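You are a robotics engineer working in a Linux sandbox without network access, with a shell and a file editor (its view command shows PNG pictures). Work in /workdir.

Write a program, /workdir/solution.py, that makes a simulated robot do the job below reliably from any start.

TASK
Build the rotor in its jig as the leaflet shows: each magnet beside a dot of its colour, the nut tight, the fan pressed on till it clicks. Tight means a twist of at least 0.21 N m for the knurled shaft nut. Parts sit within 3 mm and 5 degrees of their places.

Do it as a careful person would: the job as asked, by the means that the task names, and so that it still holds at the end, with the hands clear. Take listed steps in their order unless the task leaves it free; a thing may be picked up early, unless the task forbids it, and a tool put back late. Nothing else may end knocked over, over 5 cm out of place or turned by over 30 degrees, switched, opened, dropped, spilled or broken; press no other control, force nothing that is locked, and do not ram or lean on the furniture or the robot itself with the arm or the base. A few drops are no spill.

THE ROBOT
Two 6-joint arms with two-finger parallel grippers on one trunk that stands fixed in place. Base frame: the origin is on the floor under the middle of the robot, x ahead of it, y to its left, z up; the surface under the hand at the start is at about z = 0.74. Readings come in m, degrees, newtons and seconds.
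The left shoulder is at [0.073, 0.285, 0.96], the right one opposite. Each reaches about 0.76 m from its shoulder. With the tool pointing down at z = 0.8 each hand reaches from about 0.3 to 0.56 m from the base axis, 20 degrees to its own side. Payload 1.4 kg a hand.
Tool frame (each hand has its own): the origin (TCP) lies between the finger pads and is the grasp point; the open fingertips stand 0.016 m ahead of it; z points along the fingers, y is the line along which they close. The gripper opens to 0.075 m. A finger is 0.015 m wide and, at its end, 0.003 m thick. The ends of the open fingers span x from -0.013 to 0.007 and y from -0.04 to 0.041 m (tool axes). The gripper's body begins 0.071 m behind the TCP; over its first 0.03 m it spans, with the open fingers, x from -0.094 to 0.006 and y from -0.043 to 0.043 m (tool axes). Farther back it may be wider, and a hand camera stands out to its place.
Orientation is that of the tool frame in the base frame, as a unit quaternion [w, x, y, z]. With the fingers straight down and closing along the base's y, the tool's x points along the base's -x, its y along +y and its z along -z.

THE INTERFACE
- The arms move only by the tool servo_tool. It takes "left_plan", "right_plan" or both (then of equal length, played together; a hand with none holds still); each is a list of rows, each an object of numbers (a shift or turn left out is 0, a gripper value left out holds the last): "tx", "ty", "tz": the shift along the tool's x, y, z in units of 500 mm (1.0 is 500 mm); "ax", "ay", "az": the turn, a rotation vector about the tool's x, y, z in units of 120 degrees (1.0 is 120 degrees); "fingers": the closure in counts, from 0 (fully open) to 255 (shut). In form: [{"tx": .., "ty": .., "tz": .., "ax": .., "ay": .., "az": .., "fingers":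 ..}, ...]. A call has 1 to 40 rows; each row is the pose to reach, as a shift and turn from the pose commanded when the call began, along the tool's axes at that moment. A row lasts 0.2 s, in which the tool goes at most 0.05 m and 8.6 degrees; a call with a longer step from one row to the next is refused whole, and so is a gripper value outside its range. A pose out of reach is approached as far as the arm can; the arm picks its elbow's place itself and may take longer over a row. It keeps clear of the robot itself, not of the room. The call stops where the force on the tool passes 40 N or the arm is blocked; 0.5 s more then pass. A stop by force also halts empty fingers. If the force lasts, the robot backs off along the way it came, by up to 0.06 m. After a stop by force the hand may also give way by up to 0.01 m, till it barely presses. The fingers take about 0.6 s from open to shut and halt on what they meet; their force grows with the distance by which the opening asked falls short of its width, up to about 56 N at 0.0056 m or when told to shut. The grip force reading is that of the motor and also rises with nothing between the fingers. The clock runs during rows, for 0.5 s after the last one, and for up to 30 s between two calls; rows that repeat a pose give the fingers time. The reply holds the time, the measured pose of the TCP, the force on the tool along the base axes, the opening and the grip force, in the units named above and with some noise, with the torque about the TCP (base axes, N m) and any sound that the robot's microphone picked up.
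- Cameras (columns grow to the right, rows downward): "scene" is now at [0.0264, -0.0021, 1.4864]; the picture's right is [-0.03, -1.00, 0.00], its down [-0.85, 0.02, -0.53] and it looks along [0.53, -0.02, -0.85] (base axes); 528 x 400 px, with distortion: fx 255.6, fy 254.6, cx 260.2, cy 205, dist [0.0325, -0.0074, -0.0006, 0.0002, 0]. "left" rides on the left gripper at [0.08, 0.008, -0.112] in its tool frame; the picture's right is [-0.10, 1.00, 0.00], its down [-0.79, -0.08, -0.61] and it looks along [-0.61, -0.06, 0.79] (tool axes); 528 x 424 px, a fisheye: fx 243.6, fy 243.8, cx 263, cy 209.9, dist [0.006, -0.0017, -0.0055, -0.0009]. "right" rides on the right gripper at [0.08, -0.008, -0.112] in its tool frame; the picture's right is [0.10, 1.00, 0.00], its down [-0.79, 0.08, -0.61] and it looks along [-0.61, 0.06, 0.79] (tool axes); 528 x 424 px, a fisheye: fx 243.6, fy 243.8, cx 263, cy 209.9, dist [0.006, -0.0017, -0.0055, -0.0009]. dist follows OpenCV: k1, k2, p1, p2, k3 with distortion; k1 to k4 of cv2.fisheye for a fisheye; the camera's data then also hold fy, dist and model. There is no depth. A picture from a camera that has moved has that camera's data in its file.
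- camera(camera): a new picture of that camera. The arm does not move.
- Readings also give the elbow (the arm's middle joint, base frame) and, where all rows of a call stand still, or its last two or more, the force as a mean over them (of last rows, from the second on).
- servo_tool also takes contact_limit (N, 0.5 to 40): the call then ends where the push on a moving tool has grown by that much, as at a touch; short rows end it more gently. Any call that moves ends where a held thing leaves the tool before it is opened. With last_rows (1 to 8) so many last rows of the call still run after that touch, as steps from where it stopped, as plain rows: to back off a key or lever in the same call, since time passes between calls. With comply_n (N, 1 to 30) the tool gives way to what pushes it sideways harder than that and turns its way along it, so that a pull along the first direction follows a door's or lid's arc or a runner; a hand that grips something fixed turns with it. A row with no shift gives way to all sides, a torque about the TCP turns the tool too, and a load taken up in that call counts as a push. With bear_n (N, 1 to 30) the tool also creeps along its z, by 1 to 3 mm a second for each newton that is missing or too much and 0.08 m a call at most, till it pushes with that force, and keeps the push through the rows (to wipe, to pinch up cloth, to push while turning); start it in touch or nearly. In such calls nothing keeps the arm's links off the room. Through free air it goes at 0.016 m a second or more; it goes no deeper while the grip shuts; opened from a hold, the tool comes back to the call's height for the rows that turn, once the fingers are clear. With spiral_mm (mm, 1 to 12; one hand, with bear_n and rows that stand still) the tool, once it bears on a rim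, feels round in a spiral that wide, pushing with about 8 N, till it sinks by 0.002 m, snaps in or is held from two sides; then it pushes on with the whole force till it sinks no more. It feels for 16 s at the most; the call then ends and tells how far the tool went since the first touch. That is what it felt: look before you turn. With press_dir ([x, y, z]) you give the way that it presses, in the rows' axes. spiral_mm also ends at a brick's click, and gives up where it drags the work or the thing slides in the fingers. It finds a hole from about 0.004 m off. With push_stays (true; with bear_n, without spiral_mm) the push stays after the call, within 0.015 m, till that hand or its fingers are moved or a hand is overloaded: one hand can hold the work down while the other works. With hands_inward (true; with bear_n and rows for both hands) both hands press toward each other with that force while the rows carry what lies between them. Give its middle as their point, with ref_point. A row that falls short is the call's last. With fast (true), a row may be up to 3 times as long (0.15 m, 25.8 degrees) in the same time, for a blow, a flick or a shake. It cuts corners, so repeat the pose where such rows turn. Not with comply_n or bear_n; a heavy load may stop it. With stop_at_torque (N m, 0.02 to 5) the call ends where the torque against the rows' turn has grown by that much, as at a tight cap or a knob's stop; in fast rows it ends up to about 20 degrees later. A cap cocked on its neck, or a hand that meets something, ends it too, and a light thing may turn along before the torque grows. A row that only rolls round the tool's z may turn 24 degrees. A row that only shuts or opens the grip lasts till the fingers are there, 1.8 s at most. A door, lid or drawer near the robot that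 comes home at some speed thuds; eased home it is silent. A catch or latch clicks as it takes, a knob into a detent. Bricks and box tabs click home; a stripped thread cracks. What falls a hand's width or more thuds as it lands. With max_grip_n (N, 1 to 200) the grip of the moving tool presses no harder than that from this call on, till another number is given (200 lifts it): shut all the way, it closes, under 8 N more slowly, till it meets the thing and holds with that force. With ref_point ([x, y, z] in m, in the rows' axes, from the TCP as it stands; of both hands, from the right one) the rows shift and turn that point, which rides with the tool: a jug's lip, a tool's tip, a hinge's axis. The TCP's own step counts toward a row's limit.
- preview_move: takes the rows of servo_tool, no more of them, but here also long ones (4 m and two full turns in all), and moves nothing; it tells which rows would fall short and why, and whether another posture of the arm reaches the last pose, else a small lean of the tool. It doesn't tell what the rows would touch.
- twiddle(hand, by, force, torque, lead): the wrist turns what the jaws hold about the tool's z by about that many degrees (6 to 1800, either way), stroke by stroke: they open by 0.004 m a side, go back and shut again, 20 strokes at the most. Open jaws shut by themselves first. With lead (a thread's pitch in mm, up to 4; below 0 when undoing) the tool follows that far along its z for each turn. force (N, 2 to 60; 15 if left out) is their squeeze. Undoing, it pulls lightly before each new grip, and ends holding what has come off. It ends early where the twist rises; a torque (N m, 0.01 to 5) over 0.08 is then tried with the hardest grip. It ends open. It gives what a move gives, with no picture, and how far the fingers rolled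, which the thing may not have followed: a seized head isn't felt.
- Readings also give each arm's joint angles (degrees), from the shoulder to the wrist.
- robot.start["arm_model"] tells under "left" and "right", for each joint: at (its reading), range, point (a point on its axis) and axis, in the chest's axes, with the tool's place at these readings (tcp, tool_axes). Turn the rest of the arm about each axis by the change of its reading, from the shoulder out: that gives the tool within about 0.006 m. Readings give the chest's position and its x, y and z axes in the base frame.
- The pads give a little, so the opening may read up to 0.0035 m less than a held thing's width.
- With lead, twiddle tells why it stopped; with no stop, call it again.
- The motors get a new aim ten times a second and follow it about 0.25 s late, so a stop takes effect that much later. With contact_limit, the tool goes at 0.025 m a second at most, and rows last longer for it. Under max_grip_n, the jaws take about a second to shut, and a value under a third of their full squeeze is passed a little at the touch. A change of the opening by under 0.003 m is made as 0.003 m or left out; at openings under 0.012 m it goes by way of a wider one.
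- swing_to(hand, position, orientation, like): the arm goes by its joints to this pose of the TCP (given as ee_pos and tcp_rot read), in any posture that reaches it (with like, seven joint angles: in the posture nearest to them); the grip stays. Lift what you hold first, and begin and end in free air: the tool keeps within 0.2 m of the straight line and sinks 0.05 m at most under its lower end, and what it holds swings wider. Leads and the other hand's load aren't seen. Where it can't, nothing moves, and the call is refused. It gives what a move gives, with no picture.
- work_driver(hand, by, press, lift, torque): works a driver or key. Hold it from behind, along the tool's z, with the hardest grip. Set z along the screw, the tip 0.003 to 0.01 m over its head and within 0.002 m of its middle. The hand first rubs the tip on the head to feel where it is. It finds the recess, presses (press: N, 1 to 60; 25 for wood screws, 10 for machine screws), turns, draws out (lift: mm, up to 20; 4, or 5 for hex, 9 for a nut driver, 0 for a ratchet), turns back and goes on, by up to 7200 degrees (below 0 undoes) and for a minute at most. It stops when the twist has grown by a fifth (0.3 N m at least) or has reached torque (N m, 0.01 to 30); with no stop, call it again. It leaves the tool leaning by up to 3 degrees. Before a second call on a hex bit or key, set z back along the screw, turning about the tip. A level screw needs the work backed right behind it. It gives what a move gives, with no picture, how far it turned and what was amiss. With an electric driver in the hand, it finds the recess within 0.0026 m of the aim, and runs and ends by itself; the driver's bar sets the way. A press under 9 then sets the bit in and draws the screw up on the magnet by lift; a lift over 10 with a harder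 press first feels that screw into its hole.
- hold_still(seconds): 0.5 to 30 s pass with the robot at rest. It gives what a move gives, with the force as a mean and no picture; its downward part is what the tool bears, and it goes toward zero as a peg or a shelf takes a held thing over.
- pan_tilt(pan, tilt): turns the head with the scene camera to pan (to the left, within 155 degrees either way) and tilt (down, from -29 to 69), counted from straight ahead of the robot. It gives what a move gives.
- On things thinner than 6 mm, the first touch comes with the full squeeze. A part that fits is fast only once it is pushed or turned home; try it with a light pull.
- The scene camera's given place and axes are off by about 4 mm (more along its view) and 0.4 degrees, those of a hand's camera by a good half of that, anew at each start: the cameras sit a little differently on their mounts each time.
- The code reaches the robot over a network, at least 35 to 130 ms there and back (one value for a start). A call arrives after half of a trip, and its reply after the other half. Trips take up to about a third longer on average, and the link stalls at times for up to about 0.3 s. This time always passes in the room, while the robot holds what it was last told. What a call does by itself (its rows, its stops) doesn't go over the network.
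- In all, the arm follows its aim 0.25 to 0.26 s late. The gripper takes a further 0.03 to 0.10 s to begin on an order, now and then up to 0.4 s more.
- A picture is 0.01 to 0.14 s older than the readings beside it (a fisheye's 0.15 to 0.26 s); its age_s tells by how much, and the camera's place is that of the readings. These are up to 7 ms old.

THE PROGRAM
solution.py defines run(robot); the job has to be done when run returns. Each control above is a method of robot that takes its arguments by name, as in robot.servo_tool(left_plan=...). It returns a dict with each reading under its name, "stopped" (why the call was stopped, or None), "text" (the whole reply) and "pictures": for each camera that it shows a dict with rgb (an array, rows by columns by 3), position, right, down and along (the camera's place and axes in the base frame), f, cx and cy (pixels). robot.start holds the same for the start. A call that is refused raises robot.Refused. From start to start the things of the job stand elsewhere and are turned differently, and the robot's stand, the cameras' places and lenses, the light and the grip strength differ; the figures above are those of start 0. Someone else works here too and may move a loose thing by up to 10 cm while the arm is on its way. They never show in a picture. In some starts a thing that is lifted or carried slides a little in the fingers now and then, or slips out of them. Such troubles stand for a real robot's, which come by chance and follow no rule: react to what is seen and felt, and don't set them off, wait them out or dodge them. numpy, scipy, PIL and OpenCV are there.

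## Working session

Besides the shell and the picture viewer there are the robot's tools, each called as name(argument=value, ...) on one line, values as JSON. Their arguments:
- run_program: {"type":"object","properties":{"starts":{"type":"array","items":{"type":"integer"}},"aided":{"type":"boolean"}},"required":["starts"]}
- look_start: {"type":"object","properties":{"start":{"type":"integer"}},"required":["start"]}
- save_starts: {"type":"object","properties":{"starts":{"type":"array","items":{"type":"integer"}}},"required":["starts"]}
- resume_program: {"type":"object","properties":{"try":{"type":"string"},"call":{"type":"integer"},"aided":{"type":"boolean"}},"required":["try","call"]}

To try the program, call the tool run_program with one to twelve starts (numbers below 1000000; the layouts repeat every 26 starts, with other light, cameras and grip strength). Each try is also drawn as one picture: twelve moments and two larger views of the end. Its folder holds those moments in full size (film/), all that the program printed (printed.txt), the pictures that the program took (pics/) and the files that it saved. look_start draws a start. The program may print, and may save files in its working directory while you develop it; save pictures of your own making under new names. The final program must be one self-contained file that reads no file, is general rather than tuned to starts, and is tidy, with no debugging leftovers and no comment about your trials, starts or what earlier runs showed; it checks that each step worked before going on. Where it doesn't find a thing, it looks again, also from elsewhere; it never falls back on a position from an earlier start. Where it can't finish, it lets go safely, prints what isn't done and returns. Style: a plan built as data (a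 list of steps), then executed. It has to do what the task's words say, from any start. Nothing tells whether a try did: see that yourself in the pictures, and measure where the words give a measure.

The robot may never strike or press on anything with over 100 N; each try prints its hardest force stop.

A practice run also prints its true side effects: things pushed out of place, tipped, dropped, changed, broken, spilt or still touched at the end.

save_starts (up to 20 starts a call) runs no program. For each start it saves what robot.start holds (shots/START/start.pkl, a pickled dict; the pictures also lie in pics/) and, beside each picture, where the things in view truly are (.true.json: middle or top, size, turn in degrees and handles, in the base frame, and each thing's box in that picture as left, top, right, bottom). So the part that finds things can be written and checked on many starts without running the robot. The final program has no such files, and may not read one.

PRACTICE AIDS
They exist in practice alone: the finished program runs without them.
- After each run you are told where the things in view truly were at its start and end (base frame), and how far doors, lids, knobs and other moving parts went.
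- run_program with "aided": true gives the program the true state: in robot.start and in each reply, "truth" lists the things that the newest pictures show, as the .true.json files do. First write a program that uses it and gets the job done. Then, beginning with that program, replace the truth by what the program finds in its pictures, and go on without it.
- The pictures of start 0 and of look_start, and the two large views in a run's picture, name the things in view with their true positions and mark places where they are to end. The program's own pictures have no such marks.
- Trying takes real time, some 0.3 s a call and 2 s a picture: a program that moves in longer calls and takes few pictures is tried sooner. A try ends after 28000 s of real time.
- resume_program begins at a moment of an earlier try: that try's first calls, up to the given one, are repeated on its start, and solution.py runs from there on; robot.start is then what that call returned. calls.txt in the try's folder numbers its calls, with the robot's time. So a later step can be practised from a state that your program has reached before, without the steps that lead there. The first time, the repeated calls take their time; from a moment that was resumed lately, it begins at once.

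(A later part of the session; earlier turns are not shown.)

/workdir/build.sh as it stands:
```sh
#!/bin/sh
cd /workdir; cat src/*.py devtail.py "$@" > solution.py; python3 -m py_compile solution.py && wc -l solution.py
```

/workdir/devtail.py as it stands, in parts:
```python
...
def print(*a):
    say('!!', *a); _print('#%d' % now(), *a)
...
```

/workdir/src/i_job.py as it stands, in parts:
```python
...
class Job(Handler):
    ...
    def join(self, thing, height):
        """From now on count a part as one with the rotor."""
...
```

run_program(starts=[53,59,61,65,68,69,70,71,72,73,74,75], aided=false)

```text
start 53: the program ran to its end; ended at 1040 s after 701 calls; force stops 0; side effects: none; picture: runs/049_start53/film.png
truly, at the start (base frame, m): collared shaft middle [0.442, 0.198, 0.797], turned -151.0 degrees; slotted core middle [0.498, 0.067, 0.756], turned -99.0 degrees; brass end ring middle [0.65, -0.15, 0.747], turned 98.0 degrees; red magnet middle [0.45, -0.26, 0.761], turned -112.0 degrees; blue magnet middle [0.432, -0.304, 0.761], turned -112.0 degrees; red magnet middle [0.414, -0.347, 0.761], turned -112.0 degrees; blue magnet middle [0.494, -0.278, 0.761], turned -112.0 degrees; red magnet middle [0.477, -0.322, 0.761], turned -112.0 degrees; blue magnet middle [0.459, -0.365, 0.761], turned -112.0 degrees; knurled shaft nut middle [0.588, -0.253, 0.746], turned 127.0 degrees; cooling fan middle [0.784, -0.278, 0.747], turned 12.0 degrees; magnet holder middle [0.454, -0.313, 0.747], turned -112.0 degrees; shaft holder middle [0.605, 0.04, 0.754], turned -90.0 degrees
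truly, at the end (base frame, m): collared shaft middle [0.535, -0.1, 0.814], turned -89.0 degrees; slotted core middle [0.535, -0.1, 0.811], turned -90.0 degrees; brass end ring middle [0.535, -0.1, 0.833], turned 112.0 degrees; red magnet middle [0.545, -0.118, 0.811], turned -150.0 degrees; blue magnet middle [0.525, -0.118, 0.811], turned -30.0 degrees; red magnet middle [0.515, -0.1, 0.811], turned -90.0 degrees; blue magnet middle [0.556, -0.1, 0.811], turned -90.0 degrees; knurled shaft nut middle [0.535, -0.1, 0.846], turned 147.0 degrees; cooling fan middle [0.535, -0.1, 0.862], turned 49.0 degrees; magnet holder middle [0.455, -0.312, 0.747], turned -111.0 degrees
The rotor is built: the nut took 0.33 N m and the fan clicked.

start 59: the program ran to its end; ended at 1175 s after 755 calls; force stops 0; side effects: none; picture: runs/049_start59/film.png
truly, at the start (base frame, m): collared shaft middle [0.344, 0.137, 0.797], turned -103.0 degrees; slotted core middle [0.413, 0.029, 0.756], turned 6.0 degrees; brass end ring middle [0.511, 0.432, 0.747], turned -93.0 degrees; red magnet middle [0.453, -0.067, 0.761], turned -72.0 degrees; blue magnet middle [0.468, -0.112, 0.761], turned -72.0 degrees; red magnet middle [0.483, -0.156, 0.761], turned -72.0 degrees; blue magnet middle [0.498, -0.052, 0.761], turned -72.0 degrees; red magnet middle [0.513, -0.097, 0.761], turned -72.0 degrees; blue magnet middle [0.528, -0.141, 0.761], turned -72.0 degrees; knurled shaft nut middle [0.667, 0.012, 0.746], turned -144.0 degrees; cooling fan middle [0.656, -0.08, 0.747], turned 173.0 degrees; magnet holder middle [0.491, -0.104, 0.747], turned -72.0 degrees
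truly, at the end (base frame, m): collared shaft middle [0.585, 0.1, 0.814], turned -88.0 degrees; slotted core middle [0.585, 0.1, 0.811], turned -87.0 degrees; brass end ring middle [0.585, 0.1, 0.833], turned -165.0 degrees; knurled shaft nut middle [0.585, 0.1, 0.846], turned -135.0 degrees; cooling fan middle [0.585, 0.1, 0.862], turned 159.0 degrees
The rotor is built: the nut took 0.40 N m and the fan clicked.

start 61: the program ran to its end; ended at 1022 s after 696 calls; force stops 0; side effects: none; picture: runs/049_start61/film.png
truly, at the start (base frame, m): collared shaft middle [0.519, 0.345, 0.797], turned -77.0 degrees; slotted core middle [0.424, 0.107, 0.756], turned -126.0 degrees; brass end ring middle [0.643, 0.009, 0.747], turned -53.0 degrees; red magnet middle [0.394, -0.132, 0.761], turned -84.0 degrees; blue magnet middle [0.399, -0.179, 0.761], turned -84.0 degrees; red magnet middle [0.404, -0.225, 0.761], turned -84.0 degrees; blue magnet middle [0.442, -0.127, 0.761], turned -84.0 degrees; red magnet middle [0.447, -0.174, 0.761], turned -84.0 degrees; blue magnet middle [0.452, -0.22, 0.761], turned -84.0 degrees; knurled shaft nut middle [0.51, -0.173, 0.746], turned -123.0 degrees; cooling fan middle [0.57, -0.314, 0.747], turned 54.0 degrees; magnet holder middle [0.423, -0.176, 0.747], turned -84.0 degrees; shaft holder middle [0.605, 0.14, 0.754], turned -90.0 degrees
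truly, at the end (base frame, m): collared shaft middle [0.535, 0.0, 0.814], turned -88.0 degrees; slotted core middle [0.535, 0.0, 0.811], turned -89.0 degrees; brass end ring middle [0.535, 0.0, 0.833], turned -8.0 degrees; knurled shaft nut middle [0.535, 0.0, 0.846], turned -104.0 degrees; cooling fan middle [0.535, 0.0, 0.862], turned 52.0 degrees; magnet holder middle [0.424, -0.176, 0.747], turned -85.0 degrees
The rotor is built: the nut took 0.36 N m and the fan clicked.

start 65: the program ran to its end; ended at 1150 s after 769 calls; force stops 0; side effects: none; picture: runs/049_start65/film.png
truly, at the start (base frame, m): collared shaft middle [0.657, -0.08, 0.797], turned 97.0 degrees; slotted core middle [0.521, 0.259, 0.756], turned 20.0 degrees; brass end ring middle [0.408, 0.067, 0.747], turned -162.0 degrees; red magnet middle [0.427, -0.119, 0.761], turned -66.0 degrees; blue magnet middle [0.446, -0.162, 0.761], turned -66.0 degrees; red magnet middle [0.465, -0.205, 0.761], turned -66.0 degrees; blue magnet middle [0.471, -0.1, 0.761], turned -66.0 degrees; red magnet middle [0.49, -0.143, 0.761], turned -66.0 degrees; blue magnet middle [0.509, -0.186, 0.761], turned -66.0 degrees; knurled shaft nut middle [0.587, -0.117, 0.746], turned 19.0 degrees; cooling fan middle [0.654, -0.225, 0.747], turned 28.0 degrees; magnet holder middle [0.468, -0.152, 0.747], turned -66.0 degrees; shaft holder middle [0.605, 0.14, 0.754], turned -90.0 degrees
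truly, at the end (base frame, m): collared shaft middle [0.535, 0.0, 0.814], turned -88.0 degrees; slotted core middle [0.535, 0.0, 0.811], turned -87.0 degrees; brass end ring middle [0.535, 0.0, 0.833], turned 148.0 degrees; knurled shaft nut middle [0.535, 0.0, 0.846], turned 44.0 degrees; cooling fan middle [0.535, 0.0, 0.862], turned 46.0 degrees
The rotor is built: the nut took 0.41 N m and the fan clicked.

start 68: the program ran to its end; ended at 1179 s after 748 calls; force stops 0; side effects: none; picture: runs/049_start68/film.png
truly, at the start (base frame, m): collared shaft middle [0.591, 0.272, 0.797], turned 2.0 degrees; slotted core middle [0.363, -0.08, 0.756], turned 60.0 degrees; brass end ring middle [0.452, 0.068, 0.747], turned -72.0 degrees; red magnet middle [0.435, -0.215, 0.761], turned -83.0 degrees; blue magnet middle [0.44, -0.261, 0.761], turned -83.0 degrees; red magnet middle [0.446, -0.308, 0.761], turned -83.0 degrees; blue magnet middle [0.482, -0.209, 0.761], turned -83.0 degrees; red magnet middle [0.488, -0.256, 0.761], turned -83.0 degrees; blue magnet middle [0.493, -0.302, 0.761], turned -83.0 degrees; knurled shaft nut middle [0.721, -0.096, 0.746], turned 56.0 degrees; cooling fan middle [0.649, -0.275, 0.747], turned 6.0 degrees; magnet holder middle [0.464, -0.259, 0.747], turned -83.0 degrees; shaft holder middle [0.605, 0.04, 0.754], turned -90.0 degrees
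truly, at the end (base frame, m): collared shaft middle [0.535, -0.1, 0.814], turned -90.0 degrees; slotted core middle [0.535, -0.1, 0.811], turned -95.0 degrees; brass end ring middle [0.535, -0.1, 0.833], turned -73.0 degrees; knurled shaft nut middle [0.535, -0.1, 0.846], turned 26.0 degrees; cooling fan middle [0.535, -0.1, 0.862], turned 20.0 degrees; magnet holder middle [0.467, -0.259, 0.747], turned -84.0 degrees
slide the core onto the shaft: the core slipped out of the fingers
The rotor is built: the nut took 0.37 N m and the fan clicked.

start 69: the program ran to its end; ended at 1054 s after 695 calls; force stops 0; side effects: none; picture: runs/049_start69/film.png
truly, at the start (base frame, m): collared shaft middle [0.338, 0.176, 0.797], turned -56.0 degrees; slotted core middle [0.436, -0.02, 0.756], turned 26.0 degrees; brass end ring middle [0.617, 0.292, 0.747], turned 139.0 degrees; red magnet middle [0.399, -0.159, 0.761], turned -71.0 degrees; blue magnet middle [0.415, -0.203, 0.761], turned -71.0 degrees; red magnet middle [0.43, -0.248, 0.761], turned -71.0 degrees; blue magnet middle [0.445, -0.144, 0.761], turned -71.0 degrees; red magnet middle [0.46, -0.188, 0.761], turned -71.0 degrees; blue magnet middle [0.475, -0.232, 0.761], turned -71.0 degrees; knurled shaft nut middle [0.64, -0.102, 0.746], turned 60.0 degrees; cooling fan middle [0.556, -0.122, 0.747], turned 69.0 degrees; shaft holder middle [0.605, 0.14, 0.754], turned -90.0 degrees; magnet holder middle [0.437, -0.196, 0.747], turned -71.0 degrees
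truly, at the end (base frame, m): collared shaft middle [0.535, 0.0, 0.814], turned -89.0 degrees; slotted core middle [0.535, 0.0, 0.811], turned -87.0 degrees; brass end ring middle [0.535, 0.0, 0.833], turned 141.0 degrees; cooling fan middle [0.535, 0.0, 0.862], turned 39.0 degrees; magnet holder middle [0.438, -0.196, 0.747], turned -71.0 degrees
The rotor is built: the nut took 0.37 N m and the fan clicked.

start 70: the program ran to its end; ended at 1180 s after 724 calls; force stops 0; side effects: none; picture: runs/049_start70/film.png
truly, at the start (base frame, m): collared shaft middle [0.478, 0.069, 0.797], turned 164.0 degrees; slotted core middle [0.434, 0.18, 0.756], turned 143.0 degrees; brass end ring middle [0.329, 0.187, 0.747], turned -15.0 degrees; red magnet middle [0.444, -0.013, 0.761], turned -115.0 degrees; blue magnet middle [0.424, -0.056, 0.761], turned -115.0 degrees; red magnet middle [0.404, -0.098, 0.761], turned -115.0 degrees; blue magnet middle [0.487, -0.033, 0.761], turned -115.0 degrees; red magnet middle [0.467, -0.076, 0.761], turned -115.0 degrees; blue magnet middle [0.447, -0.119, 0.761], turned -115.0 degrees; knurled shaft nut middle [0.692, 0.022, 0.746], turned 146.0 degrees; cooling fan middle [0.612, -0.028, 0.747], turned -14.0 degrees; magnet holder middle [0.446, -0.066, 0.747], turned -115.0 degrees; shaft holder middle [0.655, 0.24, 0.754], turned -90.0 degrees
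truly, at the end (base frame, m): collared shaft middle [0.585, 0.1, 0.814], turned -89.0 degrees; slotted core middle [0.585, 0.1, 0.811], turned -90.0 degrees; brass end ring middle [0.585, 0.1, 0.833], turned -70.0 degrees; knurled shaft nut middle [0.585, 0.1, 0.846], turned 154.0 degrees; cooling fan middle [0.585, 0.1, 0.862], turned 16.0 degrees
The rotor is built: the nut took 0.39 N m and the fan clicked.

start 71: the program ran to its end; ended at 1292 s after 860 calls; force stops 0; side effects: none; picture: runs/049_start71/film.png
truly, at the start (base frame, m): collared shaft middle [0.399, 0.33, 0.797], turned 135.0 degrees; slotted core middle [0.704, 0.017, 0.756], turned -34.0 degrees; brass end ring middle [0.531, 0.135, 0.747], turned -137.0 degrees; red magnet middle [0.403, -0.058, 0.761], turned -93.0 degrees; blue magnet middle [0.4, -0.105, 0.761], turned -93.0 degrees; red magnet middle [0.398, -0.152, 0.761], turned -93.0 degrees; blue magnet middle [0.45, -0.06, 0.761], turned -93.0 degrees; red magnet middle [0.448, -0.107, 0.761], turned -93.0 degrees; blue magnet middle [0.446, -0.154, 0.761], turned -93.0 degrees; knurled shaft nut middle [0.706, -0.1, 0.746], turned -26.0 degrees; cooling fan middle [0.627, -0.149, 0.747], turned -27.0 degrees; magnet holder middle [0.424, -0.106, 0.747], turned -93.0 degrees; shaft holder middle [0.655, 0.14, 0.754], turned -90.0 degrees
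truly, at the end (base frame, m): collared shaft middle [0.585, 0.0, 0.814], turned -95.0 degrees; slotted core middle [0.585, 0.0, 0.811], turned -92.0 degrees; brass end ring middle [0.585, 0.0, 0.833], turned -124.0 degrees; knurled shaft nut middle [0.585, 0.0, 0.846], turned -37.0 degrees; cooling fan middle [0.585, 0.0, 0.862], turned -39.0 degrees
The rotor is built: the nut took 0.35 N m and the fan clicked.

start 72: the program ran to its end; ended at 1051 s after 725 calls; force stops 0; side effects: none; picture: runs/049_start72/film.png
truly, at the start (base frame, m): collared shaft middle [0.573, 0.154, 0.797], turned 127.0 degrees; slotted core middle [0.443, 0.037, 0.756], turned -81.0 degrees; brass end ring middle [0.34, 0.052, 0.747], turned 4.0 degrees; red magnet middle [0.493, -0.217, 0.761], turned -85.0 degrees; blue magnet middle [0.497, -0.263, 0.761], turned -85.0 degrees; red magnet middle [0.502, -0.31, 0.761], turned -85.0 degrees; blue magnet middle [0.541, -0.212, 0.761], turned -85.0 degrees; red magnet middle [0.545, -0.259, 0.761], turned -85.0 degrees; blue magnet middle [0.549, -0.306, 0.761], turned -85.0 degrees; knurled shaft nut middle [0.623, -0.159, 0.746], turned -2.0 degrees; cooling fan middle [0.661, -0.254, 0.747], turned -131.0 degrees; magnet holder middle [0.521, -0.261, 0.747], turned -85.0 degrees; shaft holder middle [0.605, 0.04, 0.754], turned -90.0 degrees
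truly, at the end (base frame, m): collared shaft middle [0.535, -0.1, 0.814], turned -89.0 degrees; slotted core middle [0.535, -0.1, 0.811], turned -90.0 degrees; brass end ring middle [0.535, -0.1, 0.833], turned -10.0 degrees; red magnet middle [0.514, -0.1, 0.811], turned -90.0 degrees; blue magnet middle [0.525, -0.082, 0.811], turned -150.0 degrees; red magnet middle [0.545, -0.082, 0.811], turned -30.0 degrees; knurled shaft nut middle [0.535, -0.1, 0.846], turned -26.0 degrees; cooling fan middle [0.535, -0.1, 0.862], turned -103.0 degrees; magnet holder middle [0.523, -0.261, 0.747], turned -85.0 degrees
The rotor is built: the nut took 0.40 N m and the fan clicked.

start 73: the program ran to its end; ended at 1448 s after 981 calls; force stops 0; side effects: none; picture: runs/049_start73/film.png
truly, at the start (base frame, m): collared shaft middle [0.37, 0.159, 0.797], turned -155.0 degrees; slotted core middle [0.597, -0.066, 0.756], turned -137.0 degrees; brass end ring middle [0.521, 0.345, 0.747], turned -72.0 degrees; red magnet middle [0.336, 0.026, 0.761], turned -96.0 degrees; blue magnet middle [0.331, -0.02, 0.761], turned -96.0 degrees; red magnet middle [0.326, -0.067, 0.761], turned -96.0 degrees; blue magnet middle [0.384, 0.021, 0.761], turned -96.0 degrees; red magnet middle [0.379, -0.026, 0.761], turned -96.0 degrees; blue magnet middle [0.374, -0.072, 0.761], turned -96.0 degrees; knurled shaft nut middle [0.596, 0.09, 0.746], turned 175.0 degrees; cooling fan middle [0.553, -0.195, 0.747], turned -52.0 degrees; shaft holder middle [0.555, 0.24, 0.754], turned -90.0 degrees; magnet holder middle [0.355, -0.023, 0.747], turned -96.0 degrees
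truly, at the end (base frame, m): collared shaft middle [0.485, 0.1, 0.814], turned -88.0 degrees; slotted core middle [0.485, 0.1, 0.811], turned -90.0 degrees; brass end ring middle [0.485, 0.1, 0.833], turned -56.0 degrees; knurled shaft nut middle [0.485, 0.1, 0.846], turned -145.0 degrees; cooling fan middle [0.485, 0.1, 0.862], turned -55.0 degrees; shaft holder middle [0.555, 0.24, 0.754], turned -90.0 degrees
put a magnet into slot 4: the blue won't go on
put a magnet into slot 4: the blue slipped out of the fingers
The rotor is built: the nut took 0.34 N m and the fan clicked.

start 74: the program ran to its end; ended at 1126 s after 774 calls; force stops 0; side effects: none; picture: runs/049_start74/film.png
truly, at the start (base frame, m): collared shaft middle [0.317, 0.12, 0.797], turned 102.0 degrees; slotted core middle [0.416, -0.014, 0.756], turned -96.0 degrees; brass end ring middle [0.439, 0.258, 0.747], turned -23.0 degrees; red magnet middle [0.428, -0.149, 0.761], turned -93.0 degrees; blue magnet middle [0.426, -0.196, 0.761], turned -93.0 degrees; red magnet middle [0.423, -0.243, 0.761], turned -93.0 degrees; blue magnet middle [0.476, -0.151, 0.761], turned -93.0 degrees; red magnet middle [0.474, -0.198, 0.761], turned -93.0 degrees; blue magnet middle [0.471, -0.245, 0.761], turned -93.0 degrees; knurled shaft nut middle [0.56, -0.213, 0.746], turned -88.0 degrees; cooling fan middle [0.62, -0.312, 0.747], turned -145.0 degrees; magnet holder middle [0.45, -0.197, 0.747], turned -93.0 degrees; shaft holder middle [0.605, 0.14, 0.754], turned -90.0 degrees
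truly, at the end (base frame, m): collared shaft middle [0.535, 0.0, 0.814], turned -89.0 degrees; slotted core middle [0.535, 0.0, 0.811], turned -88.0 degrees; brass end ring middle [0.535, 0.0, 0.833], turned -110.0 degrees; knurled shaft nut middle [0.535, 0.0, 0.846], turned -111.0 degrees; cooling fan middle [0.535, 0.0, 0.862], turned -128.0 degrees; magnet holder middle [0.45, -0.197, 0.747], turned -93.0 degrees
The rotor is built: the nut took 0.37 N m and the fan clicked.

start 75: the program ran to its end; ended at 1110 s after 705 calls; force stops 0; side effects: none; picture: runs/049_start75/film.png
truly, at the start (base frame, m): collared shaft middle [0.483, 0.225, 0.797], turned -161.0 degrees; slotted core middle [0.488, 0.314, 0.756], turned -3.0 degrees; brass end ring middle [0.427, 0.075, 0.747], turned -18.0 degrees; red magnet middle [0.481, -0.112, 0.761], turned -113.0 degrees; blue magnet middle [0.463, -0.156, 0.761], turned -113.0 degrees; red magnet middle [0.444, -0.199, 0.761], turned -113.0 degrees; blue magnet middle [0.526, -0.131, 0.761], turned -113.0 degrees; red magnet middle [0.507, -0.175, 0.761], turned -113.0 degrees; blue magnet middle [0.488, -0.218, 0.761], turned -113.0 degrees; knurled shaft nut middle [0.671, 0.022, 0.746], turned 67.0 degrees; cooling fan middle [0.631, -0.099, 0.747], turned 59.0 degrees; shaft holder middle [0.605, 0.19, 0.754], turned -90.0 degrees; magnet holder middle [0.485, -0.165, 0.747], turned -113.0 degrees
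truly, at the end (base frame, m): collared shaft middle [0.535, 0.05, 0.814], turned -88.0 degrees; slotted core middle [0.535, 0.05, 0.811], turned -87.0 degrees; brass end ring middle [0.535, 0.05, 0.833], turned -45.0 degrees; knurled shaft nut middle [0.535, 0.05, 0.846], turned 48.0 degrees; cooling fan middle [0.535, 0.05, 0.862], turned 76.0 degrees; magnet holder middle [0.487, -0.165, 0.747], turned -114.0 degrees
The rotor is built: the nut took 0.36 N m and the fan clicked.
```

View /workdir/runs/049_start68/film.png

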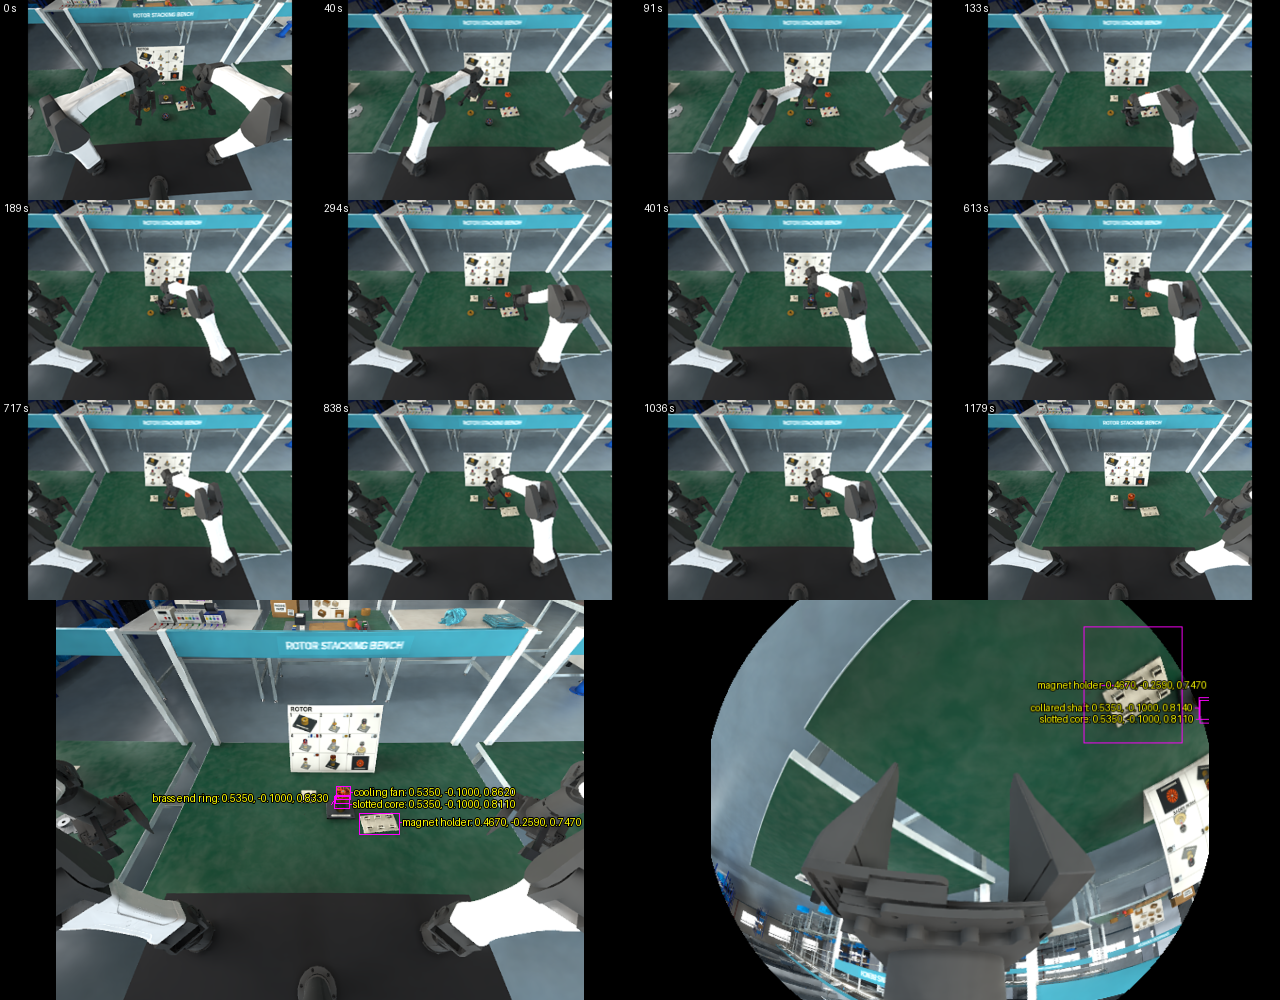

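```bash
cd /workdir; cp -r src src_049; ls runs/049_start71 runs/049_start71/film; ls runs/049_start71/pics | wc -l; tail -60 runs/049_start71/calls.txt | cut -c1-200 | head -5; cat t66.py; cat t64.py
```

```text
runs/049_start71:
calls.txt
film
film.png
pics
printed.txt
solution.py

runs/049_start71/film:
00_0s.png
01_37s.png
02_86s.png
03_124s.png
04_210s.png
05_293s.png
06_456s.png
07_629s.png
08_778s.png
09_910s.png
10_1119s.png
11_1292s.png
408
801 1208.5 s servo_tool
802 1210.0 s servo_tool
803 1211.6 s servo_tool
804 1212.4 s servo_tool
805 1212.9 s camera
# end of tightening, compact
from dev import *
for r in sorted(glob.glob('runs/%s*'%sys.argv[1])):
    L=load(os.path.basename(r));m=[e[1] for e in L if e[0]=='mark' and e[2]=='step12'][0];out=[]
    for e in L:
        if e[0]=='call' and m-int(sys.argv[2])<=e[1]<=m-4 and e[2]=='servo_tool':
            h='left' if 'left_plan' in e[3] else 'right';x=e[4]
            y=lambda n:[t['yaw']+90 for t in x.get('truth') or [] if n in t['name']]
            if x[h+'_width']<.03 and y('nut') and y('collared'): out.append('%.2f:%d,%d'%(x[h+'_torque'][2],(y('nut')[0]-y('collared')[0])%360,(y('collared')[0]+180)%360-180))
            elif out and out[-1]!='|': out.append('|')
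    print(r[9:],*out)
from dev import *
for r in sorted(glob.glob('runs/%s*'%sys.argv[1])):
    L=load(os.path.basename(r));cur={};out=[]
    for e in L:
        if e[0]=='call':
            for t in e[4].get('truth') or []:
                if t['name'] in KIND: cur[KIND[t['name']]]=(t['yaw']+90+180)%360-180
        if e[0]=='mark' and str(e[2]).startswith('step') and int(e[2][4:])>1:
            out.append('%s:%d/%d'%(e[2][4:],cur['shaft'],cur['core'])+('/n%d'%cur['nut'] if int(e[2][4:])>11 else ''))
    print(r[9:],*out)
```

```bash
cd /workdir && python3 t64.py 048; python3 t66.py 048 24; cat t65.py; cat devtail.py
```

```text
start52 2:1/-11 3:0/0 4:-1/-1 5:-1/-1 6:-1/-1 7:-1/-1 8:-1/-1 9:-1/-1 10:-1/-1 11:-1/-1 12:1/1/n179 13:1/1/n179 14:2/1/n179
start54 2:-1/-64 3:0/-1 4:0/-1 5:0/-1 6:1/0 7:1/0 8:1/0 9:-2/-2 10:-2/-2 11:-1/-2 12:2/1/n-155 13:2/1/n-155 14:2/1/n-155
start55 2:0/-117 3:0/0 4:0/0 5:-1/-1 6:-1/-1 7:-1/-1 8:-1/-1 9:-1/-1 10:-1/-1 11:-1/0 12:2/2/n140 13:2/2/n140 14:2/2/n140
start56 2:0/-173 3:0/-2 4:0/-1 5:0/-1 6:0/-1 7:0/-2 8:0/-2 9:0/-2 10:0/-2 11:0/-2 12:2/0/n99 13:2/0/n99 14:2/0/n99
start57 2:1/-129 3:0/0 4:1/0 5:0/-1 6:0/-1 7:0/-1 8:0/-1 9:0/-1 10:0/-1 11:0/-1 12:2/1/n-94 13:2/1/n-94 14:2/1/n-94
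start58 2:0/120 3:0/1 4:0/1 5:0/1 6:0/1 7:-1/0 8:0/0 9:0/1 10:0/1 11:0/1 12:3/3/n26 13:0/1/n23 14:0/0/n23
start60 2:1/150 3:0/2 4:-1/1 5:-1/1 6:-1/1 7:0/2 8:0/2 9:0/2 10:0/2 11:0/2 12:1/3/n21 13:1/3/n21 14:1/3/n21
start62 2:1/77 3:2/5 4:1/4 5:1/3 6:1/3 7:1/4 8:0/3 9:0/2 10:0/2 11:0/2 12:1/-2/n45 13:0/-3/n43 14:0/-3/n43
start63 2:0/26 3:0/1 4:0/0 5:0/0 6:1/1 7:1/1 8:1/1 9:1/1 10:1/1 11:1/1 12:1/1/n-12 13:1/1/n-12 14:1/1/n-12
start64 2:0/-111 3:0/-1 4:0/-1 5:0/-1 6:0/-1 7:0/-1 8:0/-1 9:0/-1 10:0/-1 11:0/-1 12:3/2/n116 13:3/2/n116 14:3/2/n116
start66 2:0/-130 3:0/0 4:-3/-3 5:-2/-3 6:-2/-3 7:-2/-7 8:-2/-7 9:-2/-7 10:-2/-7 11:-2/-7 12:1/-4/n-34 13:0/-5/n-35 14:0/-5/n-35
start67 2:0/77 3:1/1 4:1/1 5:-1/-1 6:-1/-1 7:-1/-2 8:-1/-1 9:-1/-1 10:-1/-1 11:-1/-1 12:3/2/n-75 13:3/2/n-75 14:3/2/n-75
start52 -0.02:286,-8 0.10:269,-8 0.07:252,-8 0.05:234,-8 0.07:217,-8 0.05:200,-8 0.24:185,-10 | 0.09:186,-10 0.39:177,-13 | 0.01:177,-8 -0.08:177,9 0.06:177,2 |
start54 0.08:296,-7 0.06:279,-7 0.06:262,-7 0.10:244,-7 0.10:227,-7 0.24:214,-10 | 0.06:213,-9 0.42:203,-13 | -0.02:204,-9 -0.11:203,9 0.06:203,2 |
start55 0.12:213,-7 0.06:197,-8 0.05:180,-8 0.05:162,-8 0.23:148,-10 | 0.07:149,-10 0.51:138,-14 | 0.10:138,-13 -0.13:139,9 0.07:139,2 |
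start56 0.31:98,-18 | 0.02:97,-8 0.34:98,-12 0.35:98,-15 0.35:97,-18 | 0.00:98,-9 0.34:97,-12 0.40:98,-15 | 0.04:97,-14 -0.11:98,9 0.10:97,2 |
start57 -0.02:20,-8 0.08:4,-8 0.04:346,-8 0.10:329,-8 0.04:312,-8 0.09:294,-8 0.17:278,-9 | 0.03:277,-8 0.30:267,-12 0.40:263,-15 | 0.02:263,-14 -0.13:264,9 0.06:264,2 |
start58 -0.01:23,-8 0.35:23,-13 0.29:23,-13 0.18:24,-15 | -0.02:23,-9 0.34:23,-13 0.29:23,-13 | 0.00:23,-9 -0.16:23,10 0.04:23,3 |
start60 0.08:116,-8 0.07:99,-8 0.08:82,-8 0.04:65,-8 0.07:47,-8 0.16:31,-9 | 0.00:32,-9 0.33:23,-11 0.38:20,-14 | 0.04:20,-9 -0.10:20,8 0.07:20,1 |
start62 0.05:137,-8 0.06:119,-7 0.07:102,-7 0.03:85,-8 0.05:68,-8 0.18:53,-10 | 0.01:52,-9 0.40:43,-12 | 0.00:43,-9 -0.07:43,9 0.07:43,2 |
start63 0.08:87,-7 0.07:70,-7 0.06:53,-7 0.08:36,-7 0.07:19,-7 0.12:2,-7 | -0.03:2,-7 0.36:351,-11 0.39:347,-13 | 0.05:347,-8 -0.08:347,9 0.05:347,1 |
start64 -0.01:224,-6 0.04:207,-6 0.07:189,-6 0.08:173,-7 0.05:156,-7 0.08:139,-7 0.18:124,-9 | 0.01:125,-9 0.36:113,-12 | 0.04:113,-9 -0.20:113,10 0.06:113,3 |
start66 -0.02:74,-7 0.10:57,-7 0.07:40,-7 0.03:22,-7 0.08:5,-7 0.07:348,-7 0.21:335,-10 | 0.02:334,-9 0.39:325,-13 | 0.07:325,-9 -0.14:325,8 0.05:325,1 |
start67 0.09:23,-6 0.07:7,-7 0.08:349,-7 0.06:332,-7 0.03:315,-7 0.07:298,-7 | -0.02:298,-7 0.34:288,-11 0.45:282,-13 | 0.04:282,-8 -0.19:282,10 0.07:282,3 |
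from dev import *
import collections
for r in sorted(glob.glob('runs/04[0-38]_*')):
    try: L=load(os.path.basename(r))
    except Exception: continue
    C=collections.Counter();last=None;ch=[]
    for e in L:
        if e[0]=='call':
            d={KIND[t['name']]:t for t in e[4].get('truth') or [] if t['name'] in KIND}
            if 'shaft' in d and 'core' in d and abs(d['core']['centre'][2]-.811)<.002 and abs(d['shaft']['centre'][2]-.814)<.002 and np.linalg.norm(np.subtract(d['core']['centre'],d['shaft']['centre'])[:2])<.003:
                x=(d['core']['yaw']-d['shaft']['yaw']+180)%360-180;C[x]+=1
                if last is None or abs(x-last)>=2: ch.append((e[1],x));last=x
    if C: print(r[5:],dict(sorted(C.items())),ch)


# ======== development harness (not part of the final program)
import pickle, traceback, os, sys, types, io
np.set_printoptions(linewidth=200, precision=2, suppress=True)
def mmdeg(v): return np.asarray(v) * [1e3, 1e3, 1e3, 1 / DEG, 1 / DEG, 1 / DEG]
LOG = []; OUT = []; RESUME = None; STOP = 99
_print = print
def say(*a):
    s = ' '.join(str(x) for x in a); OUT.append(s)
def print(*a):
    say('!!', *a); _print('#%d' % now(), *a)
class Spy:
    def __init__(self, robot): self._r = robot; self.start = robot.start; self.Refused = robot.Refused; self.n = 0
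    def __getattr__(self, name):
        def f(**k):
            r = getattr(self._r, name)(**k); self.n += 1
            e = {a: b for a, b in r.items() if a != 'pictures'}
            if r.get('pictures'):
                e['pictures'] = {c: {**p, 'rgb': cv2.imencode('.png', p['rgb'], [cv2.IMWRITE_PNG_COMPRESSION, 1])[1]} for c, p in r['pictures'].items()}
            LOG.append(('call', self.n, name, k, e))
            if name != 'camera':
                extra = [l for l in r['text'].split('\n') if not l.startswith(('time:', 'left_', 'right_', 'chest', 'head pan', 'left joints allow', 'right joints allow', 'truth'))]
                h = 'left' if 'left_plan' in k else 'right'
                if r['stopped'] or extra or 'max_grip_n' in k or np.linalg.norm(r[h + '_force']) > 15:
                    say(' #%d' % self.n, name, h[0], k.get('max_grip_n', ''), 'F', r[h + '_force'], 'M', r[h + '_torque'], 'w %.1f' % (r[h + '_width'] * 1e3), 'g', r[h + '_gripper_force'], [x[:200] for x in extra])
            return r
        return f
def dump():
    pickle.dump(LOG, open('log.pkl', 'wb')); open('trace.txt', 'w').write('\n'.join(OUT) + '\n')
JOB = [None]
def now(): return JOB[0].rig.robot.n if JOB[0] else 0
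def desc(T):
    return '(%.1f %.1f %.1f) tilt %.1f,%.1f yaw %.1f' % (*(T[:3, 3] - [0, 0, TABLE]) * 1e3, T[0, 2] / DEG, T[1, 2] / DEG, yaw_of(T) / DEG)
def wrapm(cls, name, post, pre=None):
    f = getattr(cls, name)
    def g(self, *a, **k):
        n = now()
        if pre: pre(self, *a, **k)
        r = f(self, *a, **k)
        if post: post(self, r, n, *a, **k)
        return r
    setattr(cls, name, g)
_obs = World.observe
def observe(self, name, picture, **k):
    before = pickle.dumps(self); t = time.process_time()
    r = _obs(self, name, picture, **k)
    LOG.append(('obs', now(), name, k, before, pickle.dumps(self)))
    old = pickle.loads(before)
    if name != 'scene': old.note(name, picture.told @ inverse(MOUNT[name]))
    say(' #%d look %s' % (now(), name[0]), mmdeg(gap(old.tool(name), self.tool(name)))[:3].round(1) if name != 'scene' else '',
          ' '.join(f'{k.kind[:2]}{int(v*100)}' for k, v in r.items()),
          *['held %s %s' % (t.kind, mmdeg(gap(old.pose(o), old.tool(t.hand) @ t.base)).round(1)) for t, o in zip(self.things, old.things) if t.hand])
    return r
World.observe = observe
NAMES = {'shaft': 'collared', 'core': 'core', 'ring': 'ring', 'nut': 'nut', 'fan': 'fan', 'red': 'red m', 'blue': 'blue m', 'holder': 'magnet holder', 'stand': 'shaft holder'}
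def truth(thing):
    job = JOB[0]; p = job.world.pose(thing)[:3, 3]
    T = [t for t in job.rig.state.get('truth') or [] if NAMES.get(thing.kind, '?') in t['name']]
    if not T: return ''
    t = min(T, key=lambda t: np.linalg.norm(np.array(t['centre']) - p))
    return 'TRUE (%d %d %d) tilt %d yaw %d' % (t['centre'][0] * 1e3, t['centre'][1] * 1e3, round((t['foot_top_z'][0] - TABLE) * 1e3), t['tilt'], t['yaw'] + 90)
def hdesc(h, T=None): return '%s cost %.1f w%d pitch %.0f' % (h.hand, h.cost, h.grip.width * 1e3, np.arccos(-h.tool[2, 2]) / DEG) if h.hand else 'none'
wrapm(Arm, "settle", lambda s, r, n, goal, point, within, *a, **k: say(' #%d settle %d' % (now(), now() - n), ((carry(goal, point) - carry(s.tool, point)) * 1e3).round(1), 'bias', mmdeg(s.bias)[:3].round(1)))
wrapm(Arm, 'send', lambda s, r, n, aims, width=None, **k: LOG.append(('aim', now(), s.hand, aims[-1], s.rig.reading(s.hand), s.held and s.held.kind, len(aims))))
wrapm(Arm, 'bear', lambda s, r, n, rot, pushes, *a: say(' #%d bear' % now(), pushes[-1], 'F', s.rig.state[s.hand + '_force'], 'tip', ((carry(s.tool, TIP) - UP * TABLE) * 1e3).round(1)))
wrapm(Bench, 'locate', lambda s, r, n, t: say('located', t.kind, desc(s.world.pose(t)), truth(t), s.dots if t.kind == 'core' else ''))
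wrapm(Bench, 'spot', lambda s, r, n, t, v: say('spot', t.kind, r, desc(s.world.pose(t)), truth(t)))
wrapm(Bench, 'examine', lambda s, r, n, t: say('examined', t.kind, bool(r), desc(s.world.pose(t)), truth(t)))
wrapm(Bench, 'read_face', lambda s, r, n, t: say('face', t.kind, 'tilt %.0f' % (tilt_of(s.world.pose(t)) / DEG), truth(t)))
wrapm(Bench, 'read_magnets', lambda s, r, n: say('magnets', [m.kind for m in s.magnets]))
wrapm(Handler, 'best_way', lambda s, r, n, t, p: say('way', t.kind, '%.1f' % r[0], hdesc(r[1]), 'direct' if r[2] is p else 'via ' + desc(s.at(r[2], 0))))
wrapm(Handler, 'attach', lambda s, r, n, arm, t: say('attached', t.kind, desc(s.world.pose(t)), truth(t)))
wrapm(Handler, 'feel', lambda s, r, n, arm, p, h, d: say('   feel %.1f' % (h * 1e3), d, '->', (r * 1e3).round(1), 'F', s.rig.state[arm.hand + '_force'], truth(arm.held)))
wrapm(Job, 'rests_at', lambda s, r, n, kind, h, w: say('rests', kind, r, (s.offset(s.part[kind], s.place_of(kind)) * 1e3).round(1), truth(s.part[kind])))
wrapm(Job, 'stands_out', lambda s, r, n, slot: say('stands out', slot, r))
def _tw(s, r, n, goals, **k):
    job = JOB[0]
    if job and job.tightening and s.width < 30 * MM: say('   leg M %.2f w %.1f' % (s.rig.state[s.hand + '_torque'][2], s.width * 1e3), truth(job.part['nut'])[5:], yaw_true('collared'))
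def yaw_true(name): return [t['yaw'] + 90 for t in JOB[0].rig.state.get('truth') or [] if name in t['name']]
wrapm(Arm, 'follow', lambda s, r, n, goals, *a, **k: _tw(s, r, n, goals))
Job.tightening = False; Thing.upset = False
def _old(self,n):
    if n in ('top','side') and 'colour' in self.__dict__: return self.colour[self.planes[:,2].argmax() if n=='top' else self.planes[:,2].argmin()]
    raise AttributeError(n)
Block.__getattr__=_old
def mark(job, tag=''):
    robot = job.rig.robot; job.rig.robot = None; pic = job.picture; job.picture = None; pics = job.rig.state.pop('pictures', None)
    LOG.append(('mark', robot.n, tag, pickle.dumps(job))); job.rig.robot = robot; job.picture = pic
wrapm(Bench, 'look', lambda s, r, n, *a, **k: mark(s, now()))
CLASSES = ('Job', 'Rig', 'World', 'Arm', 'Thing', 'Drum', 'Block', 'Hold', 'Grip', 'End', 'Place', 'Look', 'Fit')
_m = types.ModuleType('sol'); _m.__dict__.update(globals()); sys.modules['sol'] = _m
for _c in CLASSES: globals()[_c].__module__ = 'sol'
def begin(robot, run=None, tag=None):
    sys.modules['sol'] = _m
    robot = Spy(robot); LOG.append(('start', {k: v for k, v in robot.start.items() if k != 'pictures'}))
    if run:
        e = [e for e in pickle.load(open(f'/workdir/runs/{run}/log.pkl', 'rb')) if e[0] == 'mark' and e[2] == tag][-1]
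        job = pickle.loads(e[3]); job.rig.robot = robot; robot.n = e[1]; job.rig.take(robot.start)
    else: job = Job(robot)
    JOB[0] = job
    return job
def steps(job, first=0, last=99):
    for number, step in list(enumerate(PLAN))[first:last]:
        mark(job, 'step%d' % number); say('==== step', number, step.text, 'call', now(), 't', job.rig.state['time'], 'real', time.strftime('%H:%M:%S'))
        job.tightening = number == 11
        if not job.attempt(step):
            job.attempt(PLAN[-1]); print('NOT DONE', step.text); return
    print('done, twist %.2f' % job.twist, 't', job.rig.state['time'])
def run(robot):
    try:
        job = begin(robot, *(RESUME[:2] if RESUME else ()))
        steps(job, RESUME[2] if RESUME else 0, STOP)
    except Exception: print(traceback.format_exc())
    dump()
```

```bash
cd /workdir && ./build.sh
```

```text
2007 solution.py
```

run_program(starts=[68,71,73], aided=true)

```text
start 68: the program ran to its end; ended at 1291 s after 820 calls; force stops 0; side effects: none; picture: runs/050_start68/film.png
truly, at the start (base frame, m): collared shaft middle [0.591, 0.272, 0.797], turned 2.0 degrees; slotted core middle [0.363, -0.08, 0.756], turned 60.0 degrees; brass end ring middle [0.452, 0.068, 0.747], turned -72.0 degrees; red magnet middle [0.435, -0.215, 0.761], turned -83.0 degrees; blue magnet middle [0.44, -0.261, 0.761], turned -83.0 degrees; red magnet middle [0.446, -0.308, 0.761], turned -83.0 degrees; blue magnet middle [0.482, -0.209, 0.761], turned -83.0 degrees; red magnet middle [0.488, -0.256, 0.761], turned -83.0 degrees; blue magnet middle [0.493, -0.302, 0.761], turned -83.0 degrees; knurled shaft nut middle [0.721, -0.096, 0.746], turned 56.0 degrees; cooling fan middle [0.649,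 -0.275, 0.747], turned 6.0 degrees; magnet holder middle [0.464, -0.259, 0.747], turned -83.0 degrees; shaft holder middle [0.605, 0.04, 0.754], turned -90.0 degrees
truly, at the end (base frame, m): collared shaft middle [0.535, -0.1, 0.814], turned -90.0 degrees; slotted core middle [0.535, -0.1, 0.811], turned -91.0 degrees; brass end ring middle [0.535, -0.1, 0.833], turned -99.0 degrees; knurled shaft nut middle [0.535, -0.1, 0.846], turned 50.0 degrees; cooling fan middle [0.535, -0.1, 0.862], turned 21.0 degrees; magnet holder middle [0.466, -0.258, 0.747], turned -83.0 degrees
#305 put a magnet into slot 6: the blue slipped out of the fingers
#820 done, twist 0.35 t 1290.9

start 71: the program ran to its end; ended at 1272 s after 830 calls; force stops 0; side effects: none; picture: runs/050_start71/film.png
truly, at the start (base frame, m): collared shaft middle [0.399, 0.33, 0.797], turned 135.0 degrees; slotted core middle [0.704, 0.017, 0.756], turned -34.0 degrees; brass end ring middle [0.531, 0.135, 0.747], turned -137.0 degrees; red magnet middle [0.403, -0.058, 0.761], turned -93.0 degrees; blue magnet middle [0.4, -0.105, 0.761], turned -93.0 degrees; red magnet middle [0.398, -0.152, 0.761], turned -93.0 degrees; blue magnet middle [0.45, -0.06, 0.761], turned -93.0 degrees; red magnet middle [0.448, -0.107, 0.761], turned -93.0 degrees; blue magnet middle [0.446, -0.154, 0.761], turned -93.0 degrees; knurled shaft nut middle [0.706, -0.1, 0.746], turned -26.0 degrees; cooling fan middle [0.627, -0.149, 0.747], turned -27.0 degrees; magnet holder middle [0.424, -0.106, 0.747], turned -93.0 degrees; shaft holder middle [0.655, 0.14, 0.754], turned -90.0 degrees
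truly, at the end (base frame, m): collared shaft middle [0.585, 0.0, 0.814], turned -90.0 degrees; slotted core middle [0.585, 0.0, 0.811], turned -90.0 degrees; brass end ring middle [0.585, 0.0, 0.833], turned -168.0 degrees; knurled shaft nut middle [0.585, 0.0, 0.846], turned -34.0 degrees; cooling fan middle [0.585, 0.0, 0.862], turned -29.0 degrees
#398 lay the end ring on: the ring slipped out of the fingers
#830 done, twist 0.42 t 1272.4

start 73: the program ran to its end; ended at 1021 s after 676 calls; force stops 0; side effects: none; picture: runs/050_start73/film.png
truly, at the start (base frame, m): collared shaft middle [0.37, 0.159, 0.797], turned -155.0 degrees; slotted core middle [0.597, -0.066, 0.756], turned -137.0 degrees; brass end ring middle [0.521, 0.345, 0.747], turned -72.0 degrees; red magnet middle [0.336, 0.026, 0.761], turned -96.0 degrees; blue magnet middle [0.331, -0.02, 0.761], turned -96.0 degrees; red magnet middle [0.326, -0.067, 0.761], turned -96.0 degrees; blue magnet middle [0.384, 0.021, 0.761], turned -96.0 degrees; red magnet middle [0.379, -0.026, 0.761], turned -96.0 degrees; blue magnet middle [0.374, -0.072, 0.761], turned -96.0 degrees; knurled shaft nut middle [0.596, 0.09, 0.746], turned 175.0 degrees; cooling fan middle [0.553, -0.195, 0.747], turned -52.0 degrees; shaft holder middle [0.555, 0.24, 0.754], turned -90.0 degrees; magnet holder middle [0.355, -0.023, 0.747], turned -96.0 degrees
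truly, at the end (base frame, m): collared shaft middle [0.485, 0.1, 0.814], turned -88.0 degrees; slotted core middle [0.485, 0.1, 0.811], turned -88.0 degrees; brass end ring middle [0.485, 0.1, 0.833], turned -70.0 degrees; knurled shaft nut middle [0.485, 0.1, 0.846], turned -150.0 degrees; cooling fan middle [0.485, 0.1, 0.862], turned -55.0 degrees; shaft holder middle [0.555, 0.24, 0.754], turned -90.0 degrees
#676 done, twist 0.54 t 1020.8
```

```bash
cd /workdir; python3 t64.py 050; python3 t66.py 050 24; python3 - <<'E'
import re
for s in (71,74):
    L=[l.split() for l in open(f'runs/049_start{s}/calls.txt') if l[0].isdigit()]
    print(s,' '.join((l[0]+':' if int(l[0])%10==0 else '')+{'camera':'C','servo_tool':'s'}.get(l[3],l[3]) for l in L[-170:]))
E
ls runs/049_start71/pics | tail -90 | grep png | tr '\n' ' '
```

```text
start68 2:0/150 3:0/2 4:0/2 5:0/2 6:0/2 7:0/2 8:0/2 9:-2/0 10:-2/0 11:0/-1 12:1/0/n141 13:0/-1/n140 14:0/-1/n140
start71 2:0/56 3:0/0 4:-1/-1 5:0/0 6:0/0 7:-1/-1 8:-1/-1 9:-1/-1 10:-1/-1 11:-1/-1 12:1/1/n57 13:1/1/n57 14:0/0/n56
start73 2:-1/-47 3:-3/-3 4:-3/-3 5:-3/-3 6:-2/-2 7:-3/-3 8:-3/-3 9:-2/-3 10:-2/-3 11:-2/-2 12:3/2/n-60 13:3/2/n-60 14:2/2/n-60
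start68 0.05:240,-8 0.11:223,-8 0.09:205,-7 0.09:188,-7 0.07:171,-8 0.11:154,-8 | 0.01:154,-8 0.33:144,-12 0.36:139,-16 | 0.07:140,-15 -0.12:139,9 0.06:140,1 |
start71 0.10:121,-7 0.06:106,-7 0.07:90,-7 0.06:75,-7 0.28:64,-10 | -0.01:65,-9 0.43:56,-13 | 0.01:57,-9 -0.11:56,9 0.07:56,1 |
start73 0.03:35,-7 0.10:18,-7 0.06:1,-7 0.07:344,-7 0.11:327,-7 0.15:313,-10 | 0.03:313,-9 0.38:304,-13 0.37:299,-19 0.58:298,-23 | 0.03:298,-9 -0.19:297,10 0.08:297,3 |
71 s s s s s s s s s 700:s s C s s s s s s s 710:s s C s s s s s s s 720:s s C s s s s s s s 730:s s C s s s s s s s 740:s s s C s s s s s s 750:s s s C s s s s s s 760:s s s C s s s s s s 770:s s s C s s s s s C 780:s s s s s s s C s s 790:s C s s C s C s s C 800:s s s s s C s C s s 810:s C s C s s C s C s 820:s s s s s C s C s C 830:s s s s C s s s s s 840:C s C s s s s C s s 850:s s s s s s s s C s 860:s
74 s s s s C 610:s s s s s s s s s s 620:C s s s s s s s s s 630:s C s s s s s s s s 640:s s s C s s s s s s 650:s s s s s s s C s s 660:s s s s s s s s C s 670:s s s s s s s s C s 680:s s s s s s s s C s 690:s s s s s s s s C s 700:s s s s s s C s s s 710:s s s s C s s C s s 720:C s C s s C s s s s 730:s C s C s s C s s s 740:s s C s s C s C s s 750:s s C s s s s s C s 760:C s C s s s s s s s 770:s s s C s
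562_left.png 576_left.png 586_left.png 597_left.png 607_left.png 618_left.png 628_left.png 640_left.png 651_left.png 664_left.png 676_left.png 686_left.png 696_left.png 707_left.png 720_left.png 732_left.png 744_left.png 758_left.png 769_left.png 779_left.png 789_left.png 800_left.png 811_left.png 821_left.png 831_left.png 837_left.png 846_left.png 850_right.png 853_right.png 855_right.png 858_right.png 864_right.png 866_right.png 870_right.png 872_right.png 875_right.png 877_right.png 884_right.png 886_right.png 888_right.png 894_right.png 900_left.png 902_left.png 907_left.png 918_left.png 
```

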